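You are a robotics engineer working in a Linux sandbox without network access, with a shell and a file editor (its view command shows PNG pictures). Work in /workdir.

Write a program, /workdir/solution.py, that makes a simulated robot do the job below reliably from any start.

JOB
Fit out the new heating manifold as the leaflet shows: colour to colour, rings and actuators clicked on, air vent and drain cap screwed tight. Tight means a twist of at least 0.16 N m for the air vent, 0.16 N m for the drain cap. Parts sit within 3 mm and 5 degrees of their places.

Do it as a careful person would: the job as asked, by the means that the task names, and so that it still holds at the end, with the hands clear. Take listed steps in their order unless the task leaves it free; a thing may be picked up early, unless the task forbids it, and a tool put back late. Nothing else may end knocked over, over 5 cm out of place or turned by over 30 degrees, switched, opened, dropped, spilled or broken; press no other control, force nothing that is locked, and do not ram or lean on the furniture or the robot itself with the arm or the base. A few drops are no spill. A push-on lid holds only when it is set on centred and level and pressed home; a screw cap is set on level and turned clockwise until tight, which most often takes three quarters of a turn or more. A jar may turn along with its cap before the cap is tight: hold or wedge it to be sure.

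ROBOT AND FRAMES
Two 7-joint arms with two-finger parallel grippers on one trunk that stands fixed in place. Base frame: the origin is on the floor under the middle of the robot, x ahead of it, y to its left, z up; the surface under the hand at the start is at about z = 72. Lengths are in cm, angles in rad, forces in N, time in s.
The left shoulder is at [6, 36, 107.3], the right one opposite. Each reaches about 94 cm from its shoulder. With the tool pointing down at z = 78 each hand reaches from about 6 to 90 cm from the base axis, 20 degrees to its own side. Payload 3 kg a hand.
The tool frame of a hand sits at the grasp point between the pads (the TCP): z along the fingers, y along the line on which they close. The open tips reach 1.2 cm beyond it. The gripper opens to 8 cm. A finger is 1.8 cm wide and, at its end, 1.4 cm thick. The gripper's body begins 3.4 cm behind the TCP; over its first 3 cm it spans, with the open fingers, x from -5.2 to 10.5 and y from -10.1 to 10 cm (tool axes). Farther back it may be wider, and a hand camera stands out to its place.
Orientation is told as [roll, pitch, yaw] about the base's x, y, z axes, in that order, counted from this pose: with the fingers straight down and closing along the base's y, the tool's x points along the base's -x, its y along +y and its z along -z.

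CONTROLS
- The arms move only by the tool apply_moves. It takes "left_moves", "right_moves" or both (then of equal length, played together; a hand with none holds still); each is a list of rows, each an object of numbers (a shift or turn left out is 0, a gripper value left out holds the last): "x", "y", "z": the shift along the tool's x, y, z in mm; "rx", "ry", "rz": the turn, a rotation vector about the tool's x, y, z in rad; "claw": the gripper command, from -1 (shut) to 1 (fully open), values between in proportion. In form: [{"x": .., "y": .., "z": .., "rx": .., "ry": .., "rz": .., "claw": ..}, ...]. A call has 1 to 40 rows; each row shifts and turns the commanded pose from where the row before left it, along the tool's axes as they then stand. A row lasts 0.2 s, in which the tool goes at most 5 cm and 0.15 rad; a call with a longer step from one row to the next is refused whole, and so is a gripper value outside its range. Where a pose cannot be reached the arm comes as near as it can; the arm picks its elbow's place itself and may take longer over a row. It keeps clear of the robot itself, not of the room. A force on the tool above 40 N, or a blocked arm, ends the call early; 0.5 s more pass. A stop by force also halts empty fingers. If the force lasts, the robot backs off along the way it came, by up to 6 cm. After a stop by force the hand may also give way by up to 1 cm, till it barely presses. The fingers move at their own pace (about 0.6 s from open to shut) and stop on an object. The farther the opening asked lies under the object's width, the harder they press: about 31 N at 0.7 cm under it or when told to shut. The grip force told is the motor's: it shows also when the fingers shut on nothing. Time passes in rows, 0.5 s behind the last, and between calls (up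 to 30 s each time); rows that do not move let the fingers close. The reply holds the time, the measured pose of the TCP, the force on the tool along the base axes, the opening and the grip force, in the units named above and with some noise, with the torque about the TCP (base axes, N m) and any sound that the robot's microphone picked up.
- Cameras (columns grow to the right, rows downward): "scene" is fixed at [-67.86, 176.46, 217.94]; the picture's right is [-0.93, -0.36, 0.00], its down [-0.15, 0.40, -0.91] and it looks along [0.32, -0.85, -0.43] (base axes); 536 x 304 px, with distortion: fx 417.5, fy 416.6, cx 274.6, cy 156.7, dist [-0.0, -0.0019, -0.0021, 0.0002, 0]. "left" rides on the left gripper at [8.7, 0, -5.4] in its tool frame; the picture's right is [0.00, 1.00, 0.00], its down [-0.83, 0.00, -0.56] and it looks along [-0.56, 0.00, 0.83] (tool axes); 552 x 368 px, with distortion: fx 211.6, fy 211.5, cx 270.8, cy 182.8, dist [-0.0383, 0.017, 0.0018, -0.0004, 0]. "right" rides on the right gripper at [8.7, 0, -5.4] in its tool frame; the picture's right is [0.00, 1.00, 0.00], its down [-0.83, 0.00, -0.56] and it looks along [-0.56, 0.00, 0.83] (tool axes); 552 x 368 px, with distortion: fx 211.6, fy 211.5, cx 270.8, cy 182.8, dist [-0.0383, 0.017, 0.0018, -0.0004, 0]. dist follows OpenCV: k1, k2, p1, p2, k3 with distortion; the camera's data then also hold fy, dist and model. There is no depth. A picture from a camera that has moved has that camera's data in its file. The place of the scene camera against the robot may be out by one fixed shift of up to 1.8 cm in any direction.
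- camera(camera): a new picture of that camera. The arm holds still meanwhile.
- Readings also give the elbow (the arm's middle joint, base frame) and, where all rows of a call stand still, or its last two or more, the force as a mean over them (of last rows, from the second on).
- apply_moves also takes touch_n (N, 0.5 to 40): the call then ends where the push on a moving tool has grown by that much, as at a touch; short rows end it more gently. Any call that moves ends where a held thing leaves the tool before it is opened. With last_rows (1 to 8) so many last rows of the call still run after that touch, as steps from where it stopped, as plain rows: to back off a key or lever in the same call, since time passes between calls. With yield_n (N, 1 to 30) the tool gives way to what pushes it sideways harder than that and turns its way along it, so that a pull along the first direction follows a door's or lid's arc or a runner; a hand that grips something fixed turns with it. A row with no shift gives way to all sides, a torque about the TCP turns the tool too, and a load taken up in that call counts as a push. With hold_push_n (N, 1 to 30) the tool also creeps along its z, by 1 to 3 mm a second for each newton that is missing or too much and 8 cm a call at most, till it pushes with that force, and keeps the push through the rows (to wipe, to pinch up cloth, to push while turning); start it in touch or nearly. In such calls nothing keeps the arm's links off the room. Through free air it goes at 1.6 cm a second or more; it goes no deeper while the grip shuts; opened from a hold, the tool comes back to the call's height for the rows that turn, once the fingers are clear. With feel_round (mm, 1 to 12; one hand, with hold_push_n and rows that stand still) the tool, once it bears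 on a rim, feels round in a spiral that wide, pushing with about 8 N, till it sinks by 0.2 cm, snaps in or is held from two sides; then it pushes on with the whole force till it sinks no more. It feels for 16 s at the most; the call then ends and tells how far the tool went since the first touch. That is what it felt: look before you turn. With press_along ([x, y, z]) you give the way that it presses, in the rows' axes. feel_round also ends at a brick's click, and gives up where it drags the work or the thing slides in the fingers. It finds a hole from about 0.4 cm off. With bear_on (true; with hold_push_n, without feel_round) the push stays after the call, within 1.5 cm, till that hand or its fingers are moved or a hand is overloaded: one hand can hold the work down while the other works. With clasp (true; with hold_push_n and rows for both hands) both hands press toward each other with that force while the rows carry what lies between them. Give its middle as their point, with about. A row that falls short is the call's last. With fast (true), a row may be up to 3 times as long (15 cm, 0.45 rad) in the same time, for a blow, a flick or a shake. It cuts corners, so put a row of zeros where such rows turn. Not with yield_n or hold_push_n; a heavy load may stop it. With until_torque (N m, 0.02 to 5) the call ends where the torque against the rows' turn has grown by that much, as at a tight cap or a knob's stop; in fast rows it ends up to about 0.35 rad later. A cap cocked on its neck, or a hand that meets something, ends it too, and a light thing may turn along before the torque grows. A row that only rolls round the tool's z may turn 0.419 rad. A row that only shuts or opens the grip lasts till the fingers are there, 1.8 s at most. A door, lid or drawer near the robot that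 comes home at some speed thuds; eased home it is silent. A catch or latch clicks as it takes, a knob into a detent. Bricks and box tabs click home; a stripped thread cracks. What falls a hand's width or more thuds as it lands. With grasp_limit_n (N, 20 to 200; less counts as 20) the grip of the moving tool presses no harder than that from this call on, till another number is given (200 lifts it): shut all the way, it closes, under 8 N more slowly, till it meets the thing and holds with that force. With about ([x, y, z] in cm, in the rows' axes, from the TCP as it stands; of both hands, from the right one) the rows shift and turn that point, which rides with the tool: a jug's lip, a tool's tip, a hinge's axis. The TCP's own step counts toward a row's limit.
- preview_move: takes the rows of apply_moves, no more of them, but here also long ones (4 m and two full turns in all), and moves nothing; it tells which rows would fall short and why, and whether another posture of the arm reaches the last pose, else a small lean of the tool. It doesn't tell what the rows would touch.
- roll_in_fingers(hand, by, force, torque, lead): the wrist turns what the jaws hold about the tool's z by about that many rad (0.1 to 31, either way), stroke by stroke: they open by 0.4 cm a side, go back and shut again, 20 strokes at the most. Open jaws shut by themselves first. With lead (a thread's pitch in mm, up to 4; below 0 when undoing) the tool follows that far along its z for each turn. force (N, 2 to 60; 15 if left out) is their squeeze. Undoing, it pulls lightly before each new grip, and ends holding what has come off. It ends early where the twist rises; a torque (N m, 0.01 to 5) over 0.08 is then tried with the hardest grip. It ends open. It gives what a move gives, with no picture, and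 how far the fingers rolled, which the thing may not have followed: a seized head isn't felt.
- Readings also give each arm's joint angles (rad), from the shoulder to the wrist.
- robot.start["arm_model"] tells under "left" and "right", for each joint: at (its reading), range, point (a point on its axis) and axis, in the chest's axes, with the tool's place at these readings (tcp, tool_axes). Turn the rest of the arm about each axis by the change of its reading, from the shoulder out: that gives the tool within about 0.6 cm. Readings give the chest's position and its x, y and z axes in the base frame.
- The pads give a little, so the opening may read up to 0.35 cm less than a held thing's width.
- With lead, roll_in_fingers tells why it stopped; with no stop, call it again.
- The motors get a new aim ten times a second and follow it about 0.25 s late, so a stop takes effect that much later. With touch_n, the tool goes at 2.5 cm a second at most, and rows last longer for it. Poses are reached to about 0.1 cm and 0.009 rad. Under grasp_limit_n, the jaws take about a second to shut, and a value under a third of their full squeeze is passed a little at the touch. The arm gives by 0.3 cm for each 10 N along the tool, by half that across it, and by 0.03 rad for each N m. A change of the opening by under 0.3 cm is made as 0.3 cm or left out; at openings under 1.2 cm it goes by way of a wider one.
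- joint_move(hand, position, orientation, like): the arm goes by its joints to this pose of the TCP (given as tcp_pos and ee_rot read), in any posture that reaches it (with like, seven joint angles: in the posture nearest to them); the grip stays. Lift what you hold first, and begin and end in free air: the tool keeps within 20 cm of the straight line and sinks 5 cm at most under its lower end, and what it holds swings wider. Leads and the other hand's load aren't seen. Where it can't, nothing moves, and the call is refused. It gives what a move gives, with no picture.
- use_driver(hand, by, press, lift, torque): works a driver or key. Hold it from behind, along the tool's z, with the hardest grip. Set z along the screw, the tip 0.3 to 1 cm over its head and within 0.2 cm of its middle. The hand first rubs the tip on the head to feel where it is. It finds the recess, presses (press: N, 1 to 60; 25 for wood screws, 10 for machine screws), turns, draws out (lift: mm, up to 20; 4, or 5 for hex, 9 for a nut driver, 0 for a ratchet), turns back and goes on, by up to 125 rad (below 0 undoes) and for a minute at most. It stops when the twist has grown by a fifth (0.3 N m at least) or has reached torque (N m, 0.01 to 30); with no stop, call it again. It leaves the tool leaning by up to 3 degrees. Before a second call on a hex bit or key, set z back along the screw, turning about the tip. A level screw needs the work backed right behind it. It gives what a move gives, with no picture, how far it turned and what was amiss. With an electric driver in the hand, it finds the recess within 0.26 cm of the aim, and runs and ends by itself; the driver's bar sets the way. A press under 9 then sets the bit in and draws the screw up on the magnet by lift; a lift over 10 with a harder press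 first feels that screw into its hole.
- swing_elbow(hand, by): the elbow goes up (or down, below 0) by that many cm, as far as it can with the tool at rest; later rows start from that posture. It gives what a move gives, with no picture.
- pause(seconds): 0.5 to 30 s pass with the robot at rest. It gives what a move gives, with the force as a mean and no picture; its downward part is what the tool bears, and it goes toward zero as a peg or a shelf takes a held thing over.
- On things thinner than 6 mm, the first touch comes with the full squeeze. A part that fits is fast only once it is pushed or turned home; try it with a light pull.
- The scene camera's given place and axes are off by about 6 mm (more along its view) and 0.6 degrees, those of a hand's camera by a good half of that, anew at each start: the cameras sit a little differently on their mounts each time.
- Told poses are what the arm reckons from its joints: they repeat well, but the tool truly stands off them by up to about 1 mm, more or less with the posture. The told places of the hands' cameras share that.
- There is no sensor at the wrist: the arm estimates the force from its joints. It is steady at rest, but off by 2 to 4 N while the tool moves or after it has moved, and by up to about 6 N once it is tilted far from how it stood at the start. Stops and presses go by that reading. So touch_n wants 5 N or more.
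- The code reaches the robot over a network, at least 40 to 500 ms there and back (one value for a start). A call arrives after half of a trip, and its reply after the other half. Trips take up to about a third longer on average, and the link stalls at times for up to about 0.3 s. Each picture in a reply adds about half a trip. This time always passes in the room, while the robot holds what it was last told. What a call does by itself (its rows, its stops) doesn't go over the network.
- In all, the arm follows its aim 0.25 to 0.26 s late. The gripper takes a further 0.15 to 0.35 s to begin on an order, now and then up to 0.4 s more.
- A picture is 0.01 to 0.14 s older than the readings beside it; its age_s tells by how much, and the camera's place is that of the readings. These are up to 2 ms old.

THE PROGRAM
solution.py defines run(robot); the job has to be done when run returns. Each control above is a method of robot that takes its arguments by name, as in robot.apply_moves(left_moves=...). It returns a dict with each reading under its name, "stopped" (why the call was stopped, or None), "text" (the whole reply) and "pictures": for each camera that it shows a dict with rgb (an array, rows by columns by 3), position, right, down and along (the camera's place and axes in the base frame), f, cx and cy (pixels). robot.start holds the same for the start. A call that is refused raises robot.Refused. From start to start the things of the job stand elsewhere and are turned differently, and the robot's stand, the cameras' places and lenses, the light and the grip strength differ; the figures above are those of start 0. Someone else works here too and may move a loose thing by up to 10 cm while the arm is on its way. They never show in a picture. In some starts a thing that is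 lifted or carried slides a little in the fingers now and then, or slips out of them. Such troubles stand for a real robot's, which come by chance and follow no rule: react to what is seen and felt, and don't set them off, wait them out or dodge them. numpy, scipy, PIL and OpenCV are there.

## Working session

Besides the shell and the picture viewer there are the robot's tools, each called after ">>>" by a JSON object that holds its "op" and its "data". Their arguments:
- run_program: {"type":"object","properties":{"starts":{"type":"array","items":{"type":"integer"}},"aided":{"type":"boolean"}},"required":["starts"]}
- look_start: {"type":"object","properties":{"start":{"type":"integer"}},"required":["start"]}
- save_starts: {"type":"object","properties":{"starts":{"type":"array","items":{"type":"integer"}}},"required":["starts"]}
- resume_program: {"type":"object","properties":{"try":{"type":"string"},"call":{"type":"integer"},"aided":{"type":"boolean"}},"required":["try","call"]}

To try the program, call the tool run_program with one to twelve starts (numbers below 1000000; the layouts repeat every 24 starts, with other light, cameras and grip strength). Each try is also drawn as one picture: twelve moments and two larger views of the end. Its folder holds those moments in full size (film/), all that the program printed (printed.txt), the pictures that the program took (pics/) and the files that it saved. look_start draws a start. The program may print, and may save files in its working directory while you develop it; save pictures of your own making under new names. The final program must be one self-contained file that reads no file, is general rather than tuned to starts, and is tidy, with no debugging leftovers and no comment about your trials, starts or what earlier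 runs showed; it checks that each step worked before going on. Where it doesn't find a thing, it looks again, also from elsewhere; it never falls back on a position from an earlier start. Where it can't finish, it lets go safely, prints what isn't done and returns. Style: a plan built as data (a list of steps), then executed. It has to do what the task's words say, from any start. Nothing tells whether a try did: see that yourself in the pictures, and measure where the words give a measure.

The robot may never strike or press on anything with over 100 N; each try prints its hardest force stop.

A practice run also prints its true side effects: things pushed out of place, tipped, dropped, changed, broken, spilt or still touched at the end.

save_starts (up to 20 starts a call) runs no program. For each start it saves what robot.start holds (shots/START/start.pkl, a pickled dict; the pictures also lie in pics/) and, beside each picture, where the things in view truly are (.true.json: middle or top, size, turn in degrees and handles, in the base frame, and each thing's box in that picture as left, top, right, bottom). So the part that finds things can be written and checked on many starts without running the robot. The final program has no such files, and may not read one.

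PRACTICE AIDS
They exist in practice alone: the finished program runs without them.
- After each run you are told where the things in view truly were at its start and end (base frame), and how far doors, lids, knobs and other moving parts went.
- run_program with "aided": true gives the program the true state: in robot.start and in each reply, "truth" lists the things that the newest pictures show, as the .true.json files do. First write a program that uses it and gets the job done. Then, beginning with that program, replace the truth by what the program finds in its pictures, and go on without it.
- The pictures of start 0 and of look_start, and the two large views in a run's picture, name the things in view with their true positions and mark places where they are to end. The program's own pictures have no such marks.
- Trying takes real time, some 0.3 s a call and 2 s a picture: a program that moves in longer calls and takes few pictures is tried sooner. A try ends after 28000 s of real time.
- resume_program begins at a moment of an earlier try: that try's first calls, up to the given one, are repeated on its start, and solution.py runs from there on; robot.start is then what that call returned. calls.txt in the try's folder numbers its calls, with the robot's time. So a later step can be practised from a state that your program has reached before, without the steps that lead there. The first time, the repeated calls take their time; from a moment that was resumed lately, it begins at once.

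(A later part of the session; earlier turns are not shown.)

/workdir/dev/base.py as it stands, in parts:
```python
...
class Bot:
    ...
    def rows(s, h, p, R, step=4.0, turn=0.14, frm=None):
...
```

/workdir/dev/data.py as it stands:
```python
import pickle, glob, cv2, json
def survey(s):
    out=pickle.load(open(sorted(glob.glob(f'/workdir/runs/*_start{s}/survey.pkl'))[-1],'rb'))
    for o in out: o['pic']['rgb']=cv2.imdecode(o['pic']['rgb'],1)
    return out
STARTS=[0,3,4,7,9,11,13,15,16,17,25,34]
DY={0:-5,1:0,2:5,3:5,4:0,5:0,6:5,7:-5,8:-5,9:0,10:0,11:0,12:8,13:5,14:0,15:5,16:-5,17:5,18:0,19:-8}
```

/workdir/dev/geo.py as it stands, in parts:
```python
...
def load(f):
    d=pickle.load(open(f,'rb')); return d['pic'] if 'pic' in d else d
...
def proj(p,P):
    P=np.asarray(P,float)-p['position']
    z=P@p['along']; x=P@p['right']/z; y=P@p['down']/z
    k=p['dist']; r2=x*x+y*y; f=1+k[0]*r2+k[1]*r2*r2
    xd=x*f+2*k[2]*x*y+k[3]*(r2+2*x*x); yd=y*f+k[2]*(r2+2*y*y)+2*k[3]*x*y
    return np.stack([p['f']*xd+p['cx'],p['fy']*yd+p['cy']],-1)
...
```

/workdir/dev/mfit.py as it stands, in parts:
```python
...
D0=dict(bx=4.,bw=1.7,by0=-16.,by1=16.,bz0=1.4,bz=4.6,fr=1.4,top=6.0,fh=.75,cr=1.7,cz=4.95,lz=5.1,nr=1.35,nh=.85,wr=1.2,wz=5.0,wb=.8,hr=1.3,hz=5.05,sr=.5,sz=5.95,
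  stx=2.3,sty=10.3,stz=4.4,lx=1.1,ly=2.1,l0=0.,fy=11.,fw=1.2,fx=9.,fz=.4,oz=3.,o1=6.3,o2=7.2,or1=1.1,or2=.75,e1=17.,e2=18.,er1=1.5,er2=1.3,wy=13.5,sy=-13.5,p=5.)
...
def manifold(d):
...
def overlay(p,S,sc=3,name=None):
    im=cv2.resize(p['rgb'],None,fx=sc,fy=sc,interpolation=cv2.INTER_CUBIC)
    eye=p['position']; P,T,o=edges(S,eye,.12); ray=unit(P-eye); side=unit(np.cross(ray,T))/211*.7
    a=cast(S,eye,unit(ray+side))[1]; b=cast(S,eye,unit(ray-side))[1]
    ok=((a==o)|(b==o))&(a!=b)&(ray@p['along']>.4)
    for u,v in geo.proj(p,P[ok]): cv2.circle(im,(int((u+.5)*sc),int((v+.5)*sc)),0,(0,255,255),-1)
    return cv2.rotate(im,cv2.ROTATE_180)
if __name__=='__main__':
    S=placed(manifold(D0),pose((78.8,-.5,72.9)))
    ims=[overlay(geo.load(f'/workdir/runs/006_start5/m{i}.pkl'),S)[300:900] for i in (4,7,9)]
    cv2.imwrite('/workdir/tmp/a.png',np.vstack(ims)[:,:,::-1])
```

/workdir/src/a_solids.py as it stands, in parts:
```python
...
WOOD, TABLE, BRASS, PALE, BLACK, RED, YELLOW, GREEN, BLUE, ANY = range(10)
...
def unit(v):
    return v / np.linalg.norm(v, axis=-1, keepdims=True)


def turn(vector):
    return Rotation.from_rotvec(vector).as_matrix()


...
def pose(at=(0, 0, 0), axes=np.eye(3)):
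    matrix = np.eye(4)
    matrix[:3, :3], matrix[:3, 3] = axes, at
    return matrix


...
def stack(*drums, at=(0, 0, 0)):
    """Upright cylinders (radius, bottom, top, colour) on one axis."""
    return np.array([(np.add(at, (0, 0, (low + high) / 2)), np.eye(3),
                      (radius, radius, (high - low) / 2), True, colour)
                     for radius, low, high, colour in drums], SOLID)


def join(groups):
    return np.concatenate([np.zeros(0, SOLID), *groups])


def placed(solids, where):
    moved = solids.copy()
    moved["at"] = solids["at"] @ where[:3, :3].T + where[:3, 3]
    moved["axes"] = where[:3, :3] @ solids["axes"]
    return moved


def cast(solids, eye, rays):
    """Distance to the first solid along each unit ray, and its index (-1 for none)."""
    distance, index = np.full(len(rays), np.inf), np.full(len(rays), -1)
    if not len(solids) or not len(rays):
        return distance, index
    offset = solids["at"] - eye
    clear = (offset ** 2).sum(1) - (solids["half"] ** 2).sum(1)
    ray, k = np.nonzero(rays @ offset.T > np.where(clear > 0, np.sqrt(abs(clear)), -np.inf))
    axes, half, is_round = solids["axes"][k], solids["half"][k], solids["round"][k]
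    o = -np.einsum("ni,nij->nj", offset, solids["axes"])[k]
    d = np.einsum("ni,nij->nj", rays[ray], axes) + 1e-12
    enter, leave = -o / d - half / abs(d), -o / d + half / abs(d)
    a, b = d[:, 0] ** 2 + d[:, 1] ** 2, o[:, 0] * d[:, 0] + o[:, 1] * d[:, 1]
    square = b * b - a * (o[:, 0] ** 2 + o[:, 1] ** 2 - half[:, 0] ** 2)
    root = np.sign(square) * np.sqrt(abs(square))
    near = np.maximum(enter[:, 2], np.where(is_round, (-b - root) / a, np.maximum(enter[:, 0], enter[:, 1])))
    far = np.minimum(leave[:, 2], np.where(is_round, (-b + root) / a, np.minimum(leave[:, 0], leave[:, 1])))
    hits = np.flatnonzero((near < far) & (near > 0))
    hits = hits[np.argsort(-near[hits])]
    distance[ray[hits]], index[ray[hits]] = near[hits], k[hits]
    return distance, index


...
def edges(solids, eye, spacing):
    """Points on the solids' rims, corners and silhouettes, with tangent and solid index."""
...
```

View /workdir/tmp/a.png

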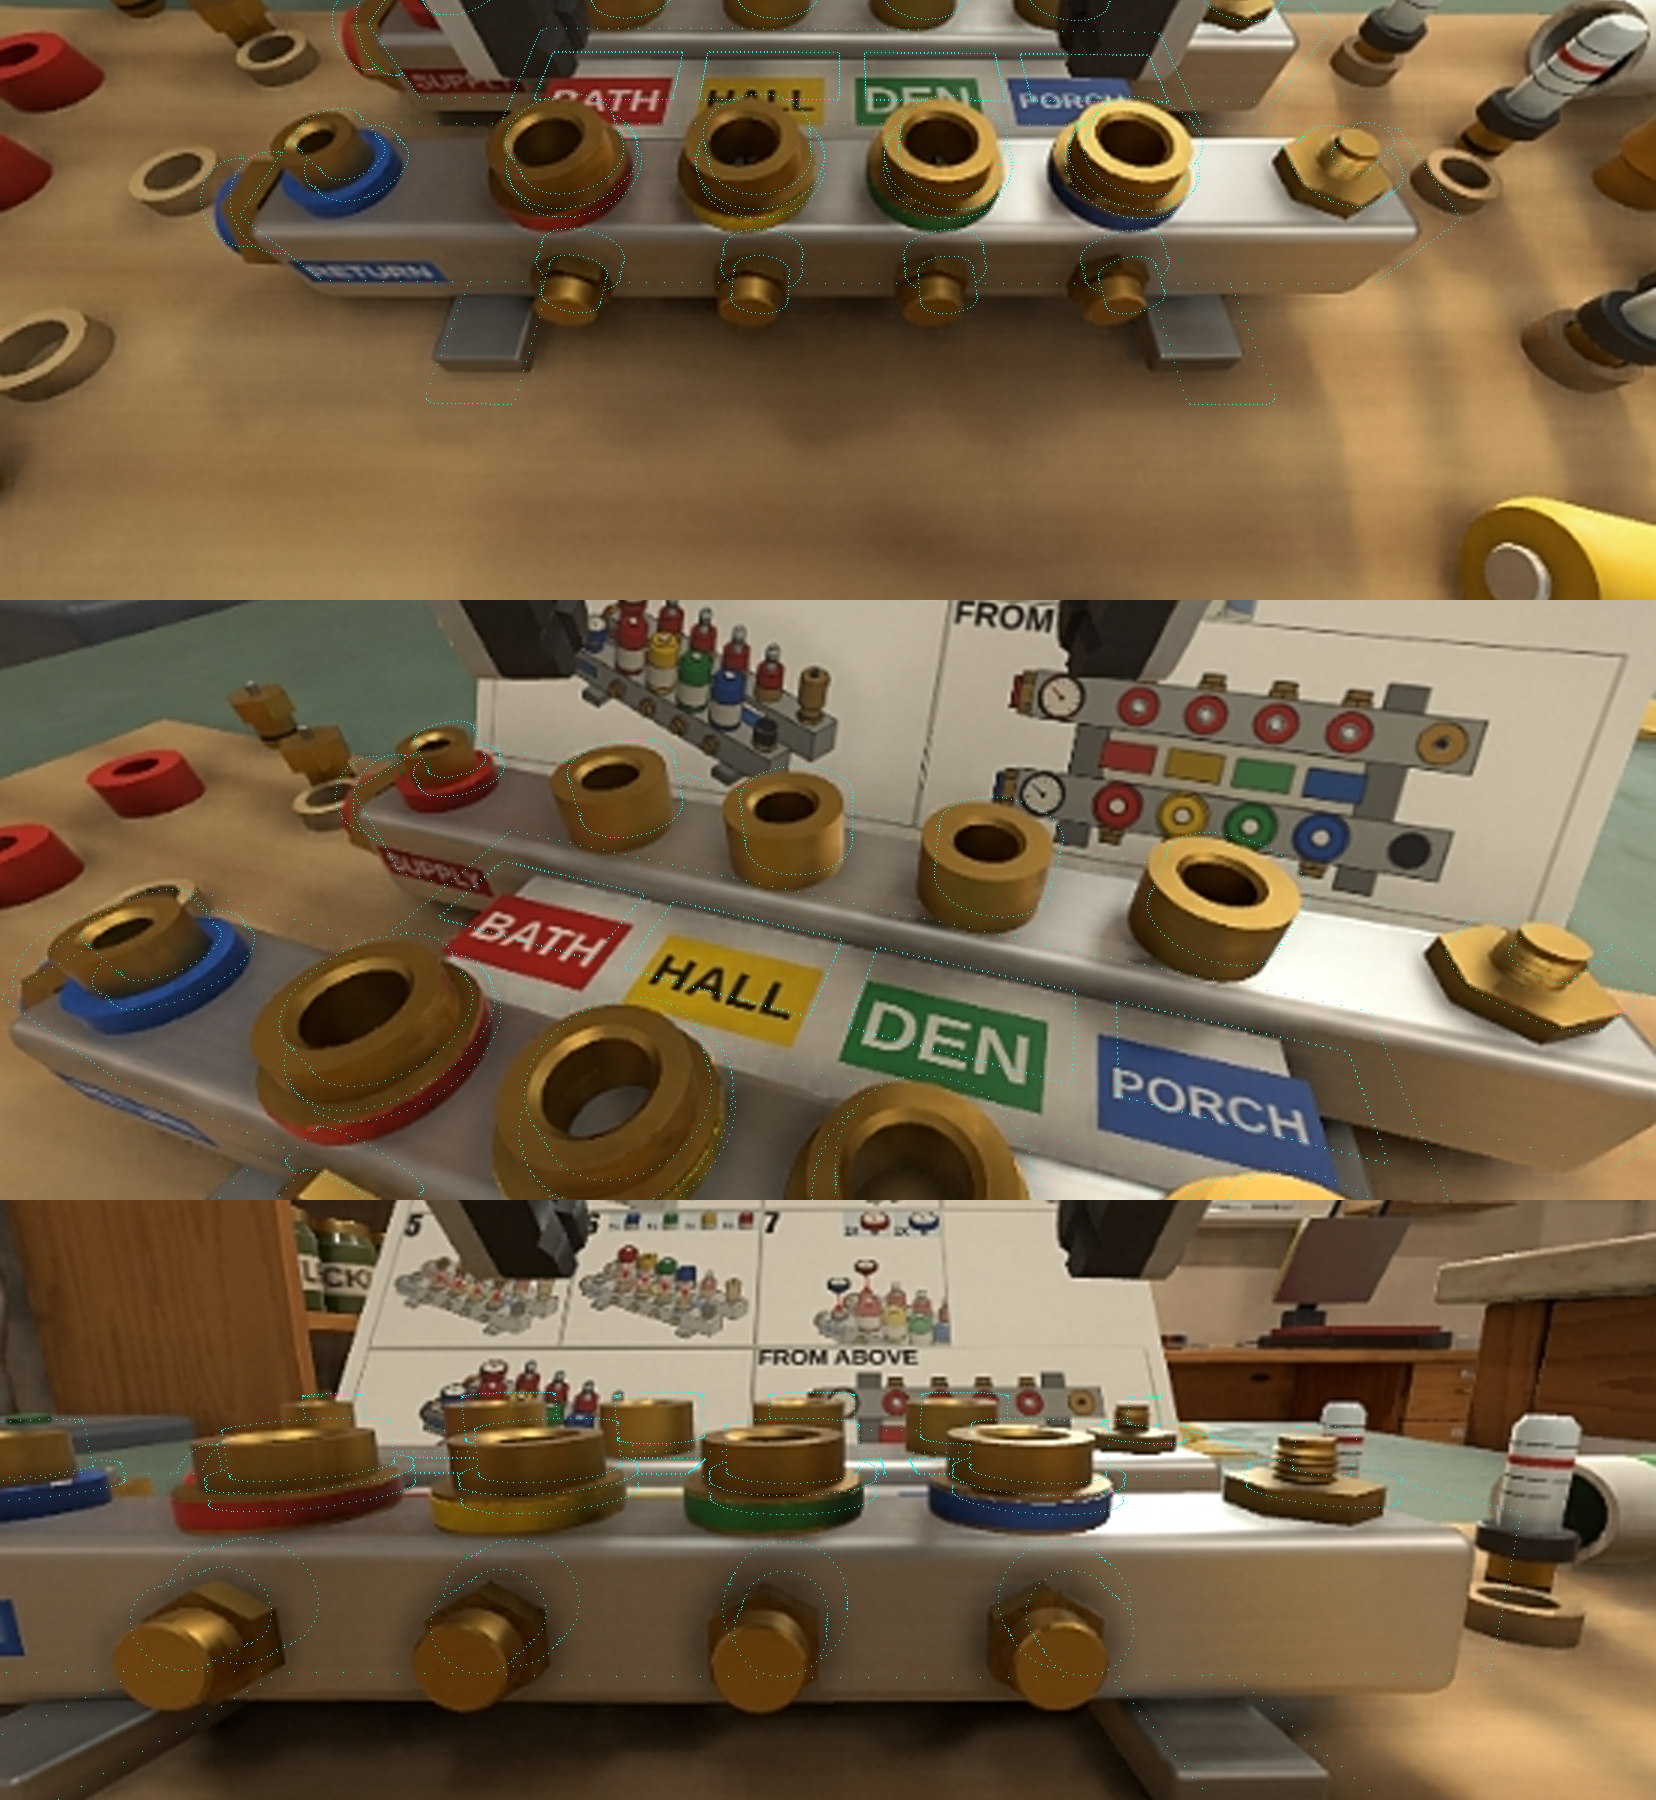

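```bash
cd /workdir && cat > dev/mfit2.py <<'E'
from mfit import *
from scipy.optimize import least_squares
def calib(p,c):
    q=dict(p); C=np.stack([p['right'],p['down'],p['along']],1); q['position']=p['position']+C@c[:3]; C=C@turn(c[3:6])
    q['right'],q['down'],q['along']=C.T; return q
def measure(p,S,w,skip=None,sp=.2):
    eye=p['position']; P,T,o=edges(S,eye,sp); ray=unit(P-eye); side=unit(np.cross(ray,T))/211
    a=cast(S,eye,unit(ray+side*.8))[1]; b=cast(S,eye,unit(ray-side*.8))[1]
    col=np.r_[S['colour'],ANY]
    ok=((a==o)|(b==o))&(col[a]!=col[b])&(ray@p['along']>.4)
    P,o,side,ray=P[ok],o[ok],side[ok],ray[ok]
    uv=geo.proj(p,P); n=unit(geo.proj(p,eye+ray+side)-uv)
    ok=(uv[:,0]>8)&(uv[:,0]<543)&(uv[:,1]>8)&(uv[:,1]<330)&~((uv[:,1]>235)&((abs(uv[:,0]-170)<40)|(abs(uv[:,0]-372)<40)))
    P,o,uv,n=P[ok],o[ok],uv[ok],n[ok]
    if not len(P): return None
    s=np.arange(-w-1,w+1.01,.25); g=(uv[:,None]+s[None,:,None]*n[:,None]).astype('f4')
    im=cv2.GaussianBlur(p['rgb'].astype('f4'),(0,0),.6)
    pr=cv2.remap(im,g[...,0],g[...,1],cv2.INTER_CUBIC)
    gr=np.linalg.norm(pr[:,4:]-pr[:,:-4],axis=2)/(pr[:,4:]+pr[:,:-4]+60).sum(2)*6; s=s[2:-2]
    k=np.argmax(gr*np.exp(-.5*(s/w)**2),1); i=np.arange(len(k)); good=(k>1)&(k<len(s)-2)&(gr[i,k]>.1)
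    k=np.clip(k,1,len(s)-2); y0,y1,y2=gr[i,k-1],gr[i,k],gr[i,k+1]
    d=s[k]+.25*np.clip(.5*(y0-y2)/(y0-2*y1+y2-1e-9),-1,1)
    loc=np.einsum('ni,nij->nj',P-S['at'][o],S['axes'][o])/S['half'][o]
    return o[good],loc[good],(uv+d[:,None]*n)[good],n[good]
def fitdims(pics,build,D,free,c,ws=(7,5,4,3,2,2,1.5,1.5),cfree=True):
    x=np.r_[c,[D[k] for k in free]]; x0=x.copy()
    def un(x): d=dict(D); d.update(zip(free,x[6:])); return build(d)
    for w in ws:
        M=[measure(calib(p,x[:6]),un(x),w) for p in pics]
        def res(x):
            S=un(x); r=[]
            for p,m in zip(pics,M):
                if m is None: continue
                o,loc,uv,n=m; P=S['at'][o]+np.einsum('nij,nj->ni',S['axes'][o],loc*S['half'][o])
                r.append(((geo.proj(calib(p,x[:6]),P)-uv)*n).sum(1))
            return np.concatenate(r+[(x-x0)*np.r_[[1 if cfree else 1e4]*6,[1]*len(free)]])
        x=least_squares(res,x,loss='cauchy',f_scale=w/3,max_nfev=8).x; r=res(x)
        print(w,len(r),'med',np.median(abs(r)).round(3),x[:6].round(3))
    d=dict(D); d.update(zip(free,x[6:])); print({k:round(float(d[k]),2) for k in free})
    return d,x[:6]
if __name__=='__main__':
    D=dict(D0,stz=3.5,oz=2.7,fx=8,fz=.6,by0=-15.5,by1=15.5,bz=4.5,bz0=1.2,ly=2.05,stx=2.3,sty=10)
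    pics=[geo.load(f'/workdir/runs/006_start5/m{i}.pkl') for i in range(12)]
    build=lambda d: placed(manifold(d),pose((78.8,-.5,72.9)))
    free=[k for k in D if k not in ('bx','top','p','fh','nh','stx')]
    d,c=fitdims(pics,build,D,free,np.zeros(6))
    pickle.dump((d,c),open('/workdir/tmp/md.pkl','wb'))
    ims=[overlay(calib(pics[i],c),build(d))[300:900] for i in (4,7,9)]
    cv2.imwrite('/workdir/tmp/a.png',np.vstack(ims)[:,:,::-1])
E
cd dev && time python3 mfit2.py
```

```text
7 14008 med 1.645 [-0.22   0.138 -0.03  -0.001  0.     0.003]
5 14082 med 0.695 [-0.303  0.132  0.002 -0.004 -0.001  0.004]
4 14506 med 0.487 [-0.313  0.103  0.031 -0.005 -0.002  0.004]
3 15286 med 0.427 [-0.309  0.094  0.041 -0.006 -0.002  0.003]
2 15225 med 0.381 [-0.307  0.088  0.048 -0.006 -0.002  0.003]
2 15387 med 0.38 [-0.307  0.088  0.051 -0.006 -0.002  0.003]
1.5 15329 med 0.347 [-0.307  0.088  0.051 -0.006 -0.002  0.003]
1.5 15400 med 0.343 [-0.307  0.089  0.052 -0.006 -0.003  0.003]
{'bw': 1.67, 'by0': -15.64, 'by1': 15.47, 'bz0': 1.04, 'bz': 4.4, 'fr': 1.49, 'cr': 1.8, 'cz': 5.03, 'lz': 5.04, 'nr': 1.45, 'wr': 1.33, 'wz': 4.99, 'wb': 0.94, 'hr': 1.29, 'hz': 4.95, 'sr': 0.52, 'sz': 5.87, 'sty': 9.69, 'stz': 3.61, 'lx': 1.08, 'ly': 1.99, 'l0': 0.0, 'fy': 10.76, 'fw': 1.01, 'fx': 7.75, 'fz': 0.89, 'oz': 2.69, 'o1': 5.66, 'o2': 7.07, 'or1': 1.62, 'or2': 0.91, 'e1': 17.27, 'e2': 18.32, 'er1': 1.41, 'er2': 1.49, 'wy': 13.49, 'sy': -13.51}
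real	0m15.987s
user	0m28.496s
sys	0m0.289s
```

View /workdir/tmp/a.png

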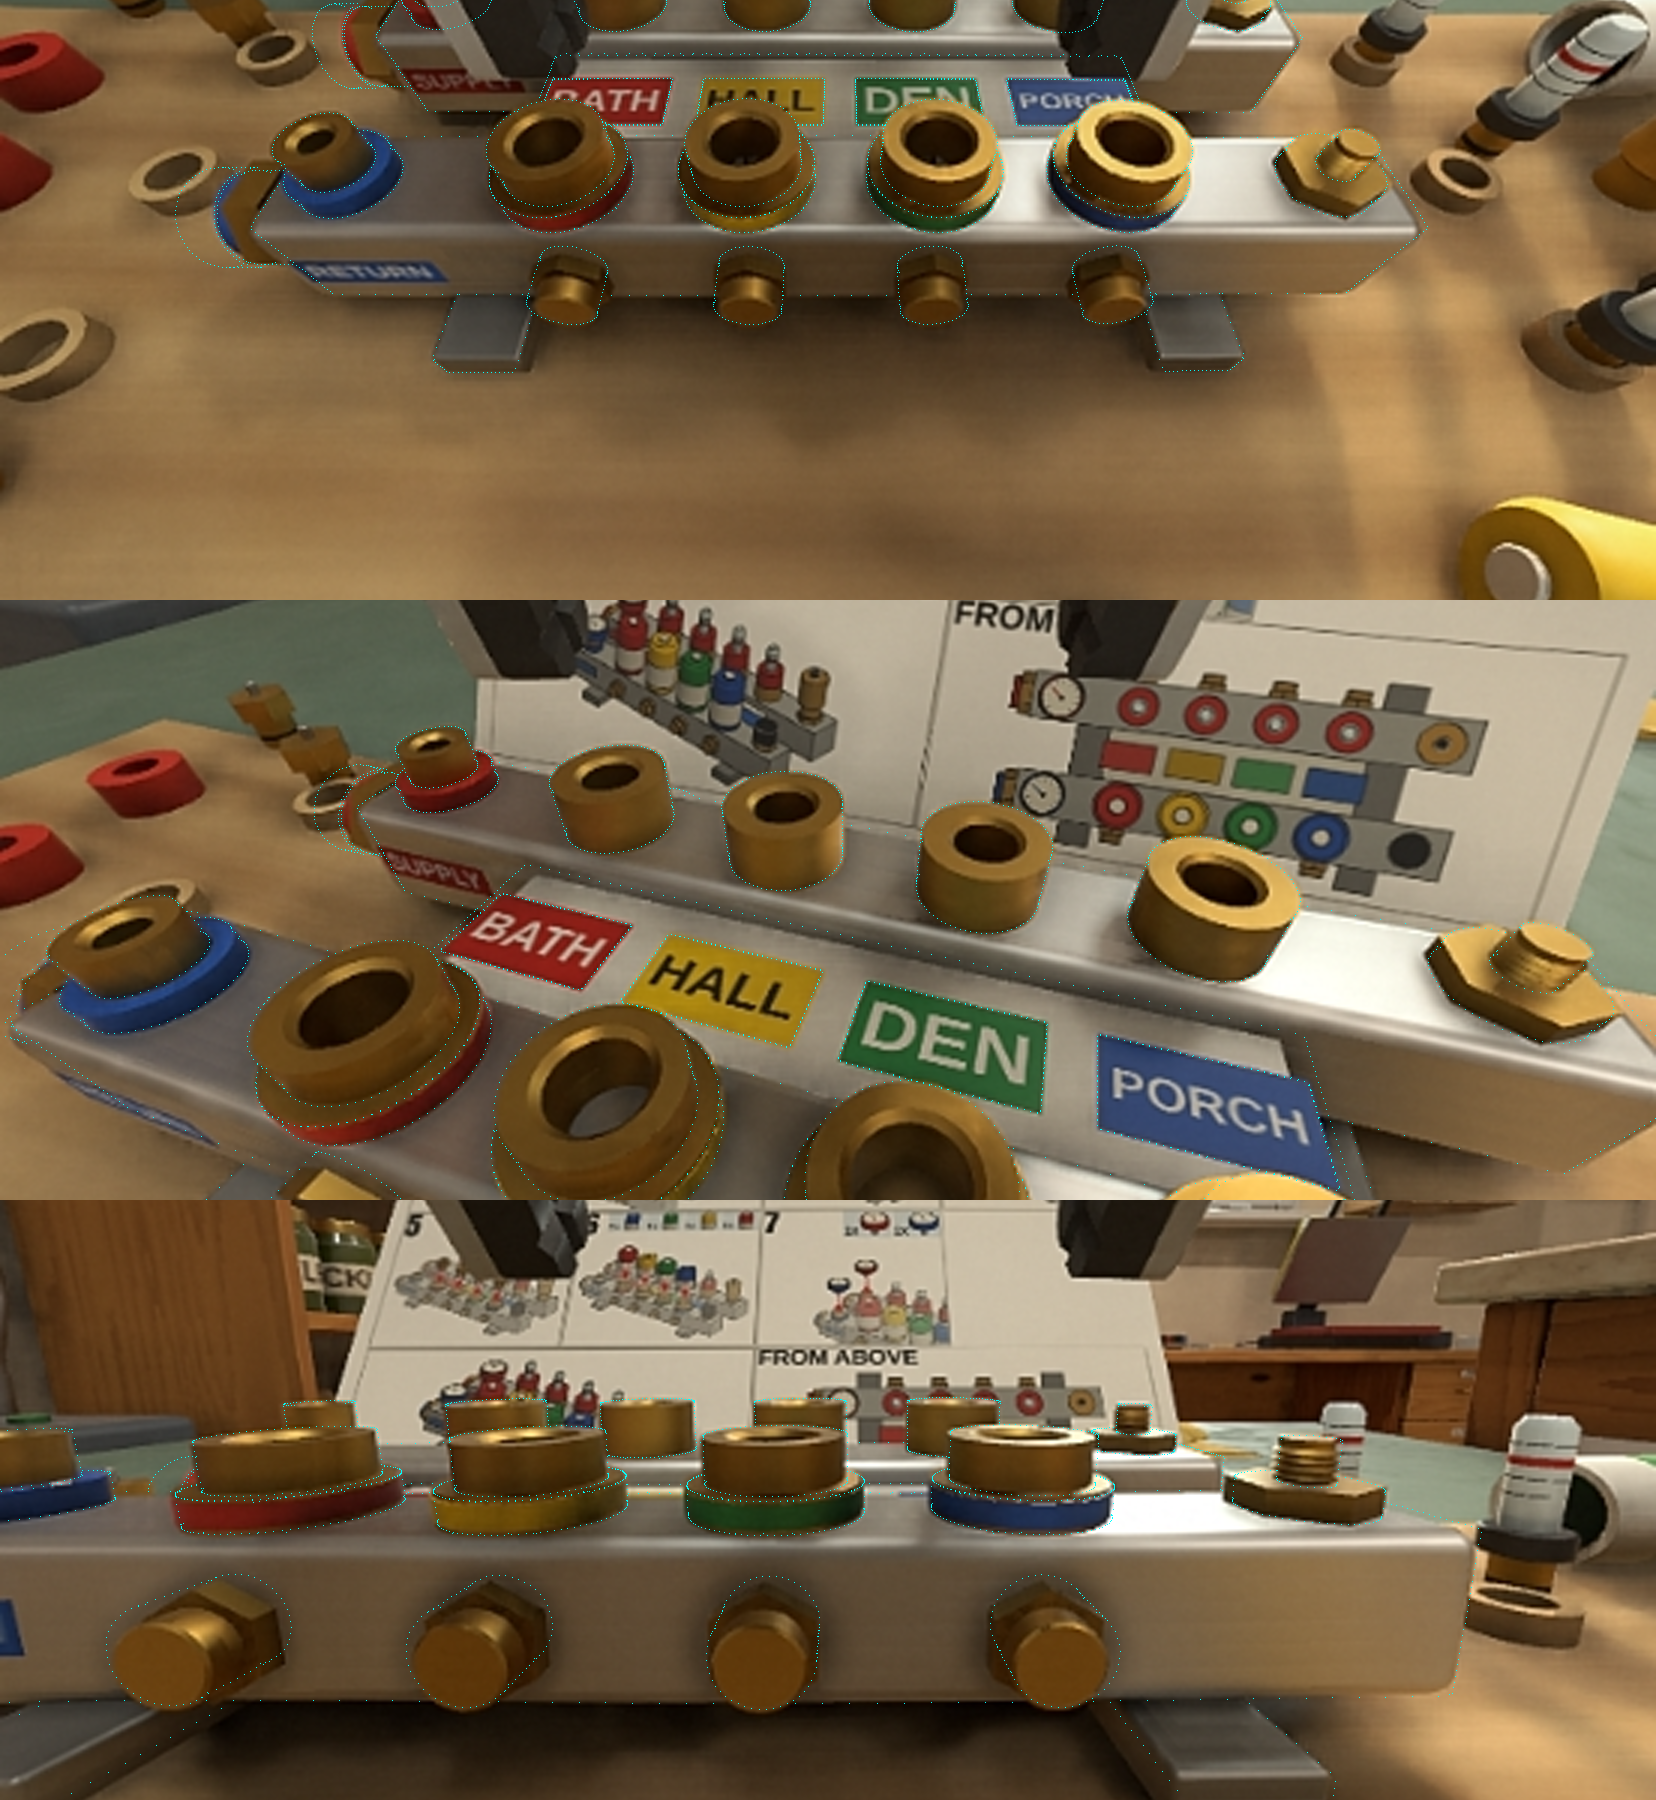

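```bash
cd /workdir && cat > dev/boot.py <<'E'
from mfit2 import *
import data
D=pickle.load(open('/workdir/tmp/md.pkl','rb'))[0]; D.update(o1=6.2,or1=1.05,or2=.8,o2=7.1,e1=16.2,e2=17.2,er1=1.45,er2=1.3,cz=4.95,lz=5.05,by0=-15.55,by1=15.5,fz=.8)
if __name__=='__main__':
    out={}
    for s in data.STARTS:
        S=data.survey(s); dy=data.DY[s%24]
        for h in ('right','left'):
            pics=[o['pic'] for o in S if o['hand']==h]
            build=lambda d: placed(manifold(D),pose((d['X'],d['Y'],72.9),turn([0,0,d['A']/100])))
            import io,contextlib
            with contextlib.redirect_stdout(io.StringIO()) as f:
                d,c=fitdims(pics,build,dict(X=78.8,Y=dy-.5,A=0.),[],np.zeros(6),ws=(7,5,3))
                d,c=fitdims(pics,build,d,['X','Y','A'],c,ws=(2,1.5))
            print(s,h,f.getvalue().split('\n')[-3],round(d['X']-78.8,3),round(d['Y']-dy+.5,3),round(d['A']/100,4),flush=True)
            out[s,h]=c
    pickle.dump(out,open('/workdir/tmp/cal.pkl','wb'))
E
cd dev && time OMP_NUM_THREADS=1 python3 boot.py
```

```text
0 right 1.5 10084 med 0.352 [ 0.032  0.172 -0.094 -0.007  0.001 -0.003] -0.028 0.032 0.0007
0 left 1.5 7276 med 0.445 [ 0.187  0.197  0.129  0.002  0.003 -0.002] -0.122 0.01 -0.0028
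3 right 1.5 7066 med 0.381 [-0.018  0.347  0.37  -0.005  0.002  0.002] -0.124 0.008 0.0022
3 left 1.5 10328 med 0.303 [ 0.122  0.18  -0.135 -0.004  0.003 -0.002] 0.045 0.105 -0.0001
4 right 1.5 8275 med 0.315 [-0.099 -0.221  0.619  0.002  0.005 -0.004] 0.038 -0.026 0.0015
4 left 1.5 8391 med 0.447 [ 0.469 -0.089  0.11   0.005  0.    -0.004] 0.094 -0.108 -0.0009
7 right 1.5 9683 med 0.431 [0.194 0.049 0.276 0.    0.004 0.005] 0.049 -0.017 -0.0006
7 left 1.5 7117 med 0.388 [ 0.313 -0.259  0.53  -0.002  0.001  0.001] 0.002 0.02 -0.0026
9 right 1.5 6968 med 0.645 [ 0.403 -0.389  0.031 -0.023  0.003 -0.006] 0.073 -0.035 -0.005
9 left 1.5 9047 med 0.375 [ 0.329  0.367  0.253  0.001 -0.002 -0.005] 0.025 -0.101 -0.0032
11 right 1.5 8711 med 0.344 [-0.113 -0.05  -0.061 -0.001  0.005 -0.01 ] -0.015 -0.026 0.0022
11 left 1.5 8970 med 0.407 [-0.116 -0.095  0.148 -0.008 -0.002 -0.001] -0.014 -0.006 -0.0015
13 right 1.5 7266 med 0.377 [ 0.023 -0.034 -0.616 -0.     0.003  0.002] 0.006 0.087 0.0015
13 left 1.5 10191 med 0.393 [-0.125  0.089 -0.493  0.01   0.004 -0.   ] 0.011 -0.002 -0.0012
15 right 1.5 6956 med 0.347 [-0.344  0.284  0.684 -0.     0.008  0.002] 0.039 0.013 -0.0009
15 left 1.5 9593 med 0.462 [ 0.271  0.164  0.5   -0.006  0.003  0.003] 0.007 0.031 -0.0006
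16 right 1.5 9333 med 0.439 [-0.473 -0.272  0.65  -0.004  0.008  0.004] 0.017 0.048 -0.0004
16 left 1.5 7327 med 0.383 [ 0.005 -0.173  0.049  0.003  0.003 -0.   ] 0.075 -0.003 -0.0009
17 right 1.5 7108 med 0.342 [ 0.051  0.177  0.349 -0.001  0.003 -0.003] -0.068 -0.06 0.0025
17 left 1.5 10134 med 0.292 [ 0.279  0.011  0.415 -0.001 -0.001  0.003] -0.036 0.018 -0.0018
25 right 1.5 8333 med 0.421 [-0.006  0.128 -0.274 -0.006  0.002  0.   ] -0.017 0.006 0.0019
25 left 1.5 9115 med 0.334 [ 0.268 -0.043 -0.157 -0.002 -0.002 -0.003] 0.085 0.039 -0.0009
34 right 1.5 8494 med 0.387 [-0.029  0.034 -0.181  0.001  0.002 -0.003] 0.037 0.003 0.0003
34 left 1.5 8886 med 0.385 [ 0.324  0.006 -0.182 -0.001  0.007  0.002] -0.009 -0.061 -0.0027
real	0m37.186s
user	0m36.179s
sys	0m0.546s
```

```bash
cd /workdir && cat > dev/lab.py <<'E'
from boot import *
SH={'valve insert':stack((.8,0,.55,BRASS),(.8,.55,.8,BLACK),(.8,.8,1.6,BRASS),(1.08,1.6,2.7,BRASS),(.2,2.7,3.1,PALE)),
'locking ring':stack((1.45,0,1.6,RED),(.72,1.6,1.61,ANY)),
'flow meter':stack((.7,0,.5,BRASS),(.7,.5,.75,BLACK),(.7,.75,1.6,BRASS),(1.03,1.6,2.4,BLACK),(.62,2.4,4.4,PALE),(.62,4.4,4.65,RED),(.62,4.65,5.7,PALE))}
for n,c in (('red',RED),('yellow',YELLOW),('green',GREEN),('blue',BLUE)):
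    SH[n+' actuator']=stack((1.88,0,2.7,PALE),(1.88,2.7,5.0,c),(.75,5.0,5.2,PALE))
    SH[n+' thermometer']=stack((.4,0,1.6,PALE),(1.8,1.6,2.75,c),(1.5,2.75,2.8,PALE))
SH['drain cap']=stack((1.35,0,1.8,BLACK)); SH['air vent']=stack((1,0,1.4,BRASS),(1.47,1.4,4.3,BRASS),(.4,4.3,5.1,BLACK))
def truths(S):
    T={}
    for o in S:
        for t in o['truth']:
            if not any(k['name']==t['name'] and np.linalg.norm(np.subtract(k['centre'],t['centre']))<1 for k in T.values()): T[len(T)]=t
    return list(T.values())
if __name__=='__main__':
    cal=pickle.load(open('/workdir/tmp/cal.pkl','rb')); out=[]
    V,U=np.mgrid[0:368,0:552]
    for s in data.STARTS:
        S=data.survey(s); dy=data.DY[s%24]; T=truths(S)
        W=[placed(manifold(D),pose((78.8,dy-.5,72.9))),box((60.3,89.3),(dy-39.5,dy+39.5),(72,72.9),WOOD),box((56,90),(-50,55),(70,72),TABLE),box((90,100),(22+dy,50),(70,72),TABLE)]
        for t in T:
            c=np.array(t['centre'])
            if t['tilt']<3: W.append(placed(SH[t['name']],pose((c[0],c[1],t['foot_top_z'][0]))))
            else: W.append(stack((3.2,-2,2,ANY),at=c))
        nm=len(W[0]); W=join(W)
        for i,o in enumerate(S):
            if (s,o['hand'])==(9,'right'): continue
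            p=calib(o['pic'],cal[s,o['hand']])
            K=np.array([[p['f'],0,p['cx']],[0,p['fy'],p['cy']],[0,0,1]])
            xy=cv2.undistortPoints(np.c_[U.ravel(),V.ravel()].astype('f4')[:,None],K,p['dist'])[:,0]
            rays=unit(xy[:,:1]*p['right']+xy[:,1:]*p['down']+p['along'])
            dist,idx=zip(*[cast(W,p['position'],r) for r in np.array_split(rays,8)]); idx=np.concatenate(idx).reshape(368,552); dist=np.concatenate(dist).reshape(368,552)
            lab=np.r_[W['colour'],ANY][idx]; lab[dist>45]=ANY
            lab[(V>335)|((V>235)&(abs(U-p['cx'])>75)&(abs(U-p['cx'])<200))]=ANY
            out.append(dict(s=s,i=i,hand=o['hand'],rgb=p['rgb'],lab=lab.astype('u1'),man=(idx>=0)&(idx<nm)))
        print(s,flush=True)
    pickle.dump(out,open('/workdir/tmp/lab.pkl','wb'))
E
cd dev && time OMP_NUM_THREADS=1 python3 lab.py | tr '\n' ' ' && cat > col.py <<'E'
import pickle,numpy as np,cv2
L=pickle.load(open('/workdir/tmp/lab.pkl','rb'))
N='WOOD TABLE BRASS PALE BLACK RED YELLOW GREEN BLUE'.split()
def feat(rgb):
    l=np.log(rgb.astype('f4')+10); return np.stack([l[...,0]-l[...,1],l[...,1]-l[...,2],l.max(-1)],-1)
last=None;rows={}
for o in L:
    f=feat(cv2.GaussianBlur(o['rgb'],(0,0),.7))
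    for c in range(9):
        m=cv2.erode((o['lab']==c).astype('u1'),np.ones((3,3)))>0
        if c in (2,3,5,6,7,8): m&=~o['man']
        if m.sum()>20: rows.setdefault((o['s'],o['hand']),{}).setdefault(c,[]).append(f[m])
for k,r in rows.items():
    w=np.median(np.concatenate(r[0]),0)
    print(k,'wood',w.round(2),' '.join(f"{N[c][:3]}{np.median(np.concatenate(r[c]),0).__sub__(w).round(2)}" for c in (1,2,3,4,5) if c in r))
k=(0,'left'); print([np.median(a,0).round(2).tolist() for a in rows[k][0]])
k=(16,'right'); print([np.median(a,0).round(2).tolist() for a in rows[k][0]])
E
python3 col.py
```

```text
0 3 4 7 9 11 13 15 16 17 25 34 (0, 'right') wood [0.25 0.4  5.18] TAB[-0.32 -0.23 -0.36] BRA[ 0.17  0.49 -0.31] PAL[-0.18 -0.28 -0.16] BLA[-0.12 -0.23 -1.07] RED[ 0.88 -0.16 -0.06]
(0, 'left') wood [0.27 0.4  5.12] TAB[-0.32 -0.21 -0.44] BRA[ 0.1   0.4  -0.23] PAL[-0.18 -0.29  0.35] BLA[-0.05 -0.15 -1.  ] RED[ 0.67 -0.17 -0.03]
(3, 'right') wood [0.24 0.4  4.91] TAB[-0.32 -0.22 -0.47] BRA[ 0.16  0.53 -0.33] PAL[-0.19 -0.28 -0.06] BLA[-0.12 -0.22 -1.12] RED[ 0.88 -0.15  0.  ]
(3, 'left') wood [0.24 0.39 4.89] TAB[-0.33 -0.22 -0.39] BRA[ 0.06  0.39 -0.15] PAL[-0.18 -0.29  0.29] BLA[-0.12 -0.2  -1.  ] RED[ 0.85 -0.1  -0.13]
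(4, 'right') wood [0.22 0.39 5.07] TAB[-0.32 -0.22 -0.34] BRA[ 0.16  0.49 -0.33] PAL[-0.2  -0.29 -0.02] BLA[-0.12 -0.23 -1.08] RED[ 0.93 -0.03 -0.32]
(4, 'left') wood [0.25 0.39 4.96] TAB[-0.33 -0.21 -0.39] BRA[ 0.08  0.38 -0.21] PAL[-0.18 -0.28  0.32] BLA[-0.06 -0.13 -0.93] RED[ 0.69 -0.15  0.03]
(7, 'right') wood [0.25 0.4  5.02] TAB[-0.32 -0.23 -0.36] BRA[ 0.17  0.49 -0.37] PAL[-0.19 -0.29 -0.06] BLA[-0.12 -0.24 -1.03] RED[ 0.89 -0.12 -0.03]
(7, 'left') wood [0.28 0.21 5.03] TAB[-0.32 -0.22 -0.45] BRA[ 0.09  0.4  -0.27] PAL[-0.17 -0.28  0.31] BLA[-0.16 -0.27 -1.1 ] RED[ 0.8  -0.16 -0.05]
(9, 'left') wood [0.15 0.37 4.98] TAB[-0.32 -0.21 -0.34] BRA[ 0.11  0.41 -0.2 ] PAL[-0.2  -0.3   0.41] BLA[-0.1  -0.19 -1.  ] RED[ 0.77 -0.15 -0.01]
(11, 'right') wood [0.28 0.4  5.3 ] TAB[-0.31 -0.22 -0.41] BRA[ 0.19  0.52 -0.33] PAL[-0.19 -0.28 -0.06] BLA[-0.11 -0.23 -1.07] RED[ 0.85 -0.15 -0.01]
(11, 'left') wood [0.18 0.32 5.09] TAB[-0.32 -0.21 -0.41] BRA[ 0.08  0.39 -0.28] PAL[-0.18 -0.28  0.26] BLA[-0.08 -0.16 -1.03] RED[ 0.75 -0.15 -0.07]
(13, 'right') wood [0.24 0.41 5.21] TAB[-0.31 -0.22 -0.37] BRA[ 0.18  0.46 -0.28] PAL[-0.19 -0.3  -0.02] BLA[-0.08 -0.19 -1.07]
(13, 'left') wood [0.25 0.4  5.13] TAB[-0.32 -0.22 -0.39] BRA[ 0.07  0.38 -0.17] PAL[-0.17 -0.28  0.23] BLA[-0.08 -0.18 -0.96] RED[ 0.84 -0.14  0.06]
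(15, 'right') wood [0.11 0.34 5.14] TAB[-0.3  -0.21 -0.27] BRA[ 0.19  0.44 -0.51] PAL[-0.15 -0.26 -0.17] BLA[-0.09 -0.21 -1.11] RED[ 0.83 -0.18  0.01]
(15, 'left') wood [0.26 0.44 5.2 ] TAB[-0.32 -0.21 -0.4 ] BRA[ 0.08  0.38 -0.08] PAL[-0.18 -0.29  0.26] BLA[-0.1  -0.21 -0.93] RED[ 0.85 -0.13  0.05]
(16, 'right') wood [0.29 0.43 5.07] TAB[-0.32 -0.23 -0.4 ] BRA[ 0.17  0.47 -0.47] PAL[-0.2  -0.29 -0.11] BLA[-0.09 -0.21 -1.08] RED[ 0.92  0.01 -0.46]
(16, 'left') wood [0.29 0.42 5.06] TAB[-0.33 -0.21 -0.45] BRA[ 0.1   0.4  -0.28] PAL[-0.18 -0.28  0.29] BLA[-0.09 -0.19 -1.13] RED[ 0.72 -0.16 -0.01]
(17, 'right') wood [0.25 0.4  4.93] TAB[-0.32 -0.22 -0.42] BRA[ 0.17  0.46 -0.42] PAL[-0.2  -0.29 -0.08] BLA[-0.12 -0.24 -1.17]
(17, 'left') wood [0.24 0.41 4.94] TAB[-0.34 -0.21 -0.34] BRA[ 0.06  0.39 -0.11] PAL[-0.18 -0.28  0.4 ] BLA[-0.09 -0.18 -1.03] RED[ 0.82 -0.15  0.05]
(25, 'right') wood [0.25 0.38 5.13] TAB[-0.32 -0.23 -0.41] BRA[ 0.17  0.49 -0.41] PAL[-0.19 -0.3  -0.01] BLA[-0.1  -0.22 -0.99] RED[ 0.81 -0.2   0.07]
(25, 'left') wood [0.28 0.42 5.01] TAB[-0.33 -0.21 -0.43] BRA[ 0.1   0.41 -0.13] PAL[-0.18 -0.28  0.33] BLA[-0.02 -0.08 -1.03] RED[ 0.85 -0.12 -0.09]
(34, 'right') wood [0.27 0.41 5.2 ] TAB[-0.31 -0.22 -0.42] BRA[ 0.18  0.51 -0.33] PAL[-0.2  -0.3  -0.04] BLA[-0.1  -0.23 -1.05] RED[ 0.93 -0.06 -0.38]
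(34, 'left') wood [0.25 0.4  5.11] TAB[-0.32 -0.21 -0.43] BRA[ 0.11  0.4  -0.17] PAL[-0.18 -0.29  0.26] BLA[-0.08 -0.17 -0.96] RED[ 0.78 -0.14 -0.1 ]
[[0.27000001072883606, 0.4099999964237213, 5.159999847412109], [0.2800000011920929, 0.4099999964237213, 5.03000020980835], [0.27000001072883606, 0.4000000059604645, 5.079999923706055], [0.25999999046325684, 0.38999998569488525, 5.210000038146973], [0.25999999046325684, 0.38999998569488525, 5.150000095367432], [0.25999999046325684, 0.38999998569488525, 5.210000038146973], [0.25999999046325684, 0.38999998569488525, 5.090000152587891]]
[[0.28999999165534973, 0.4399999976158142, 4.960000038146973], [0.28999999165534973, 0.41999998688697815, 5.099999904632568], [0.28999999165534973, 0.41999998688697815, 5.110000133514404], [0.28999999165534973, 0.4300000071525574, 5.110000133514404], [0.28999999165534973, 0.4300000071525574, 5.039999961853027], [0.28999999165534973, 0.4399999976158142, 5.119999885559082], [0.28999999165534973, 0.4399999976158142, 5.110000133514404]]
real	0m30.571s
user	0m29.796s
sys	0m0.493s
```

```bash
cd /workdir/dev && cat > col2.py <<'E'
import pickle,numpy as np,cv2
L=pickle.load(open('/workdir/tmp/lab.pkl','rb'))
N='WOOD TABLE BRASS PALE BLACK RED YELLOW GREEN BLUE'.split()
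def feat(rgb):
    l=np.log(rgb.astype('f4')+10); return np.stack([l[...,0]-l[...,1],l[...,1]-l[...,2],l.max(-1)],-1)
ref={}
for o in L:
    o['f']=feat(cv2.GaussianBlur(o['rgb'].astype('f4'),(0,0),.6)).astype('f2'); ref.setdefault((o['s'],o['hand']),[]).append(o['f'][o['lab']==0][::7])
ref={k:np.median(np.concatenate(v).astype('f4'),0) for k,v in ref.items()}
X={}
for o in L:
    f=o['f']-ref[o['s'],o['hand']]
    for c in range(9):
        m=cv2.erode((o['lab']==c).astype('u1'),np.ones((3,3)))>0
        X.setdefault((c,0),[]).append(f[m&~o['man']][::(40 if c<2 else 1)]); X.setdefault((c,1),[]).append(f[m&o['man']][::3])
X={k:np.concatenate(v) for k,v in X.items()}
pickle.dump(X,open('/workdir/tmp/X.pkl','wb'))
rows=[]
for (a,b,ra,rb) in ((0,1,(-1.6,1.6),(-1.4,1.6)),(1,2,(-1.4,1.6),(-2,1))):
  for m in (0,1):
    row=[]
    for c in range(9):
        x=X[c,m]; H=np.histogram2d(x[:,b],x[:,a],bins=180,range=(rb,ra))[0][::-1]
        im=np.log1p(H/max(H.max(),1)*300)/np.log(301)*255; im=cv2.cvtColor(im.astype('u1'),cv2.COLOR_GRAY2BGR)
        for t in np.arange(-2,2,.5):
            u=int((t-ra[0])/(ra[1]-ra[0])*180); v=179-int((t-rb[0])/(rb[1]-rb[0])*180); col=(0,0,200) if t==0 else (0,60,0)
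            if 0<=u<180: im[:,u]=np.maximum(im[:,u],col)
            if 0<=v<180: im[v]=np.maximum(im[v],col)
        cv2.putText(im,f'{N[c]} {m} {len(x)//1000}k',(3,12),0,.4,(0,255,255)); im[0]=255; im[:,0]=255; row.append(im)
    rows.append(np.hstack(row))
cv2.imwrite('/workdir/tmp/a.png',np.vstack(rows))
E
python3 col2.py
```

```text
(no output)
```

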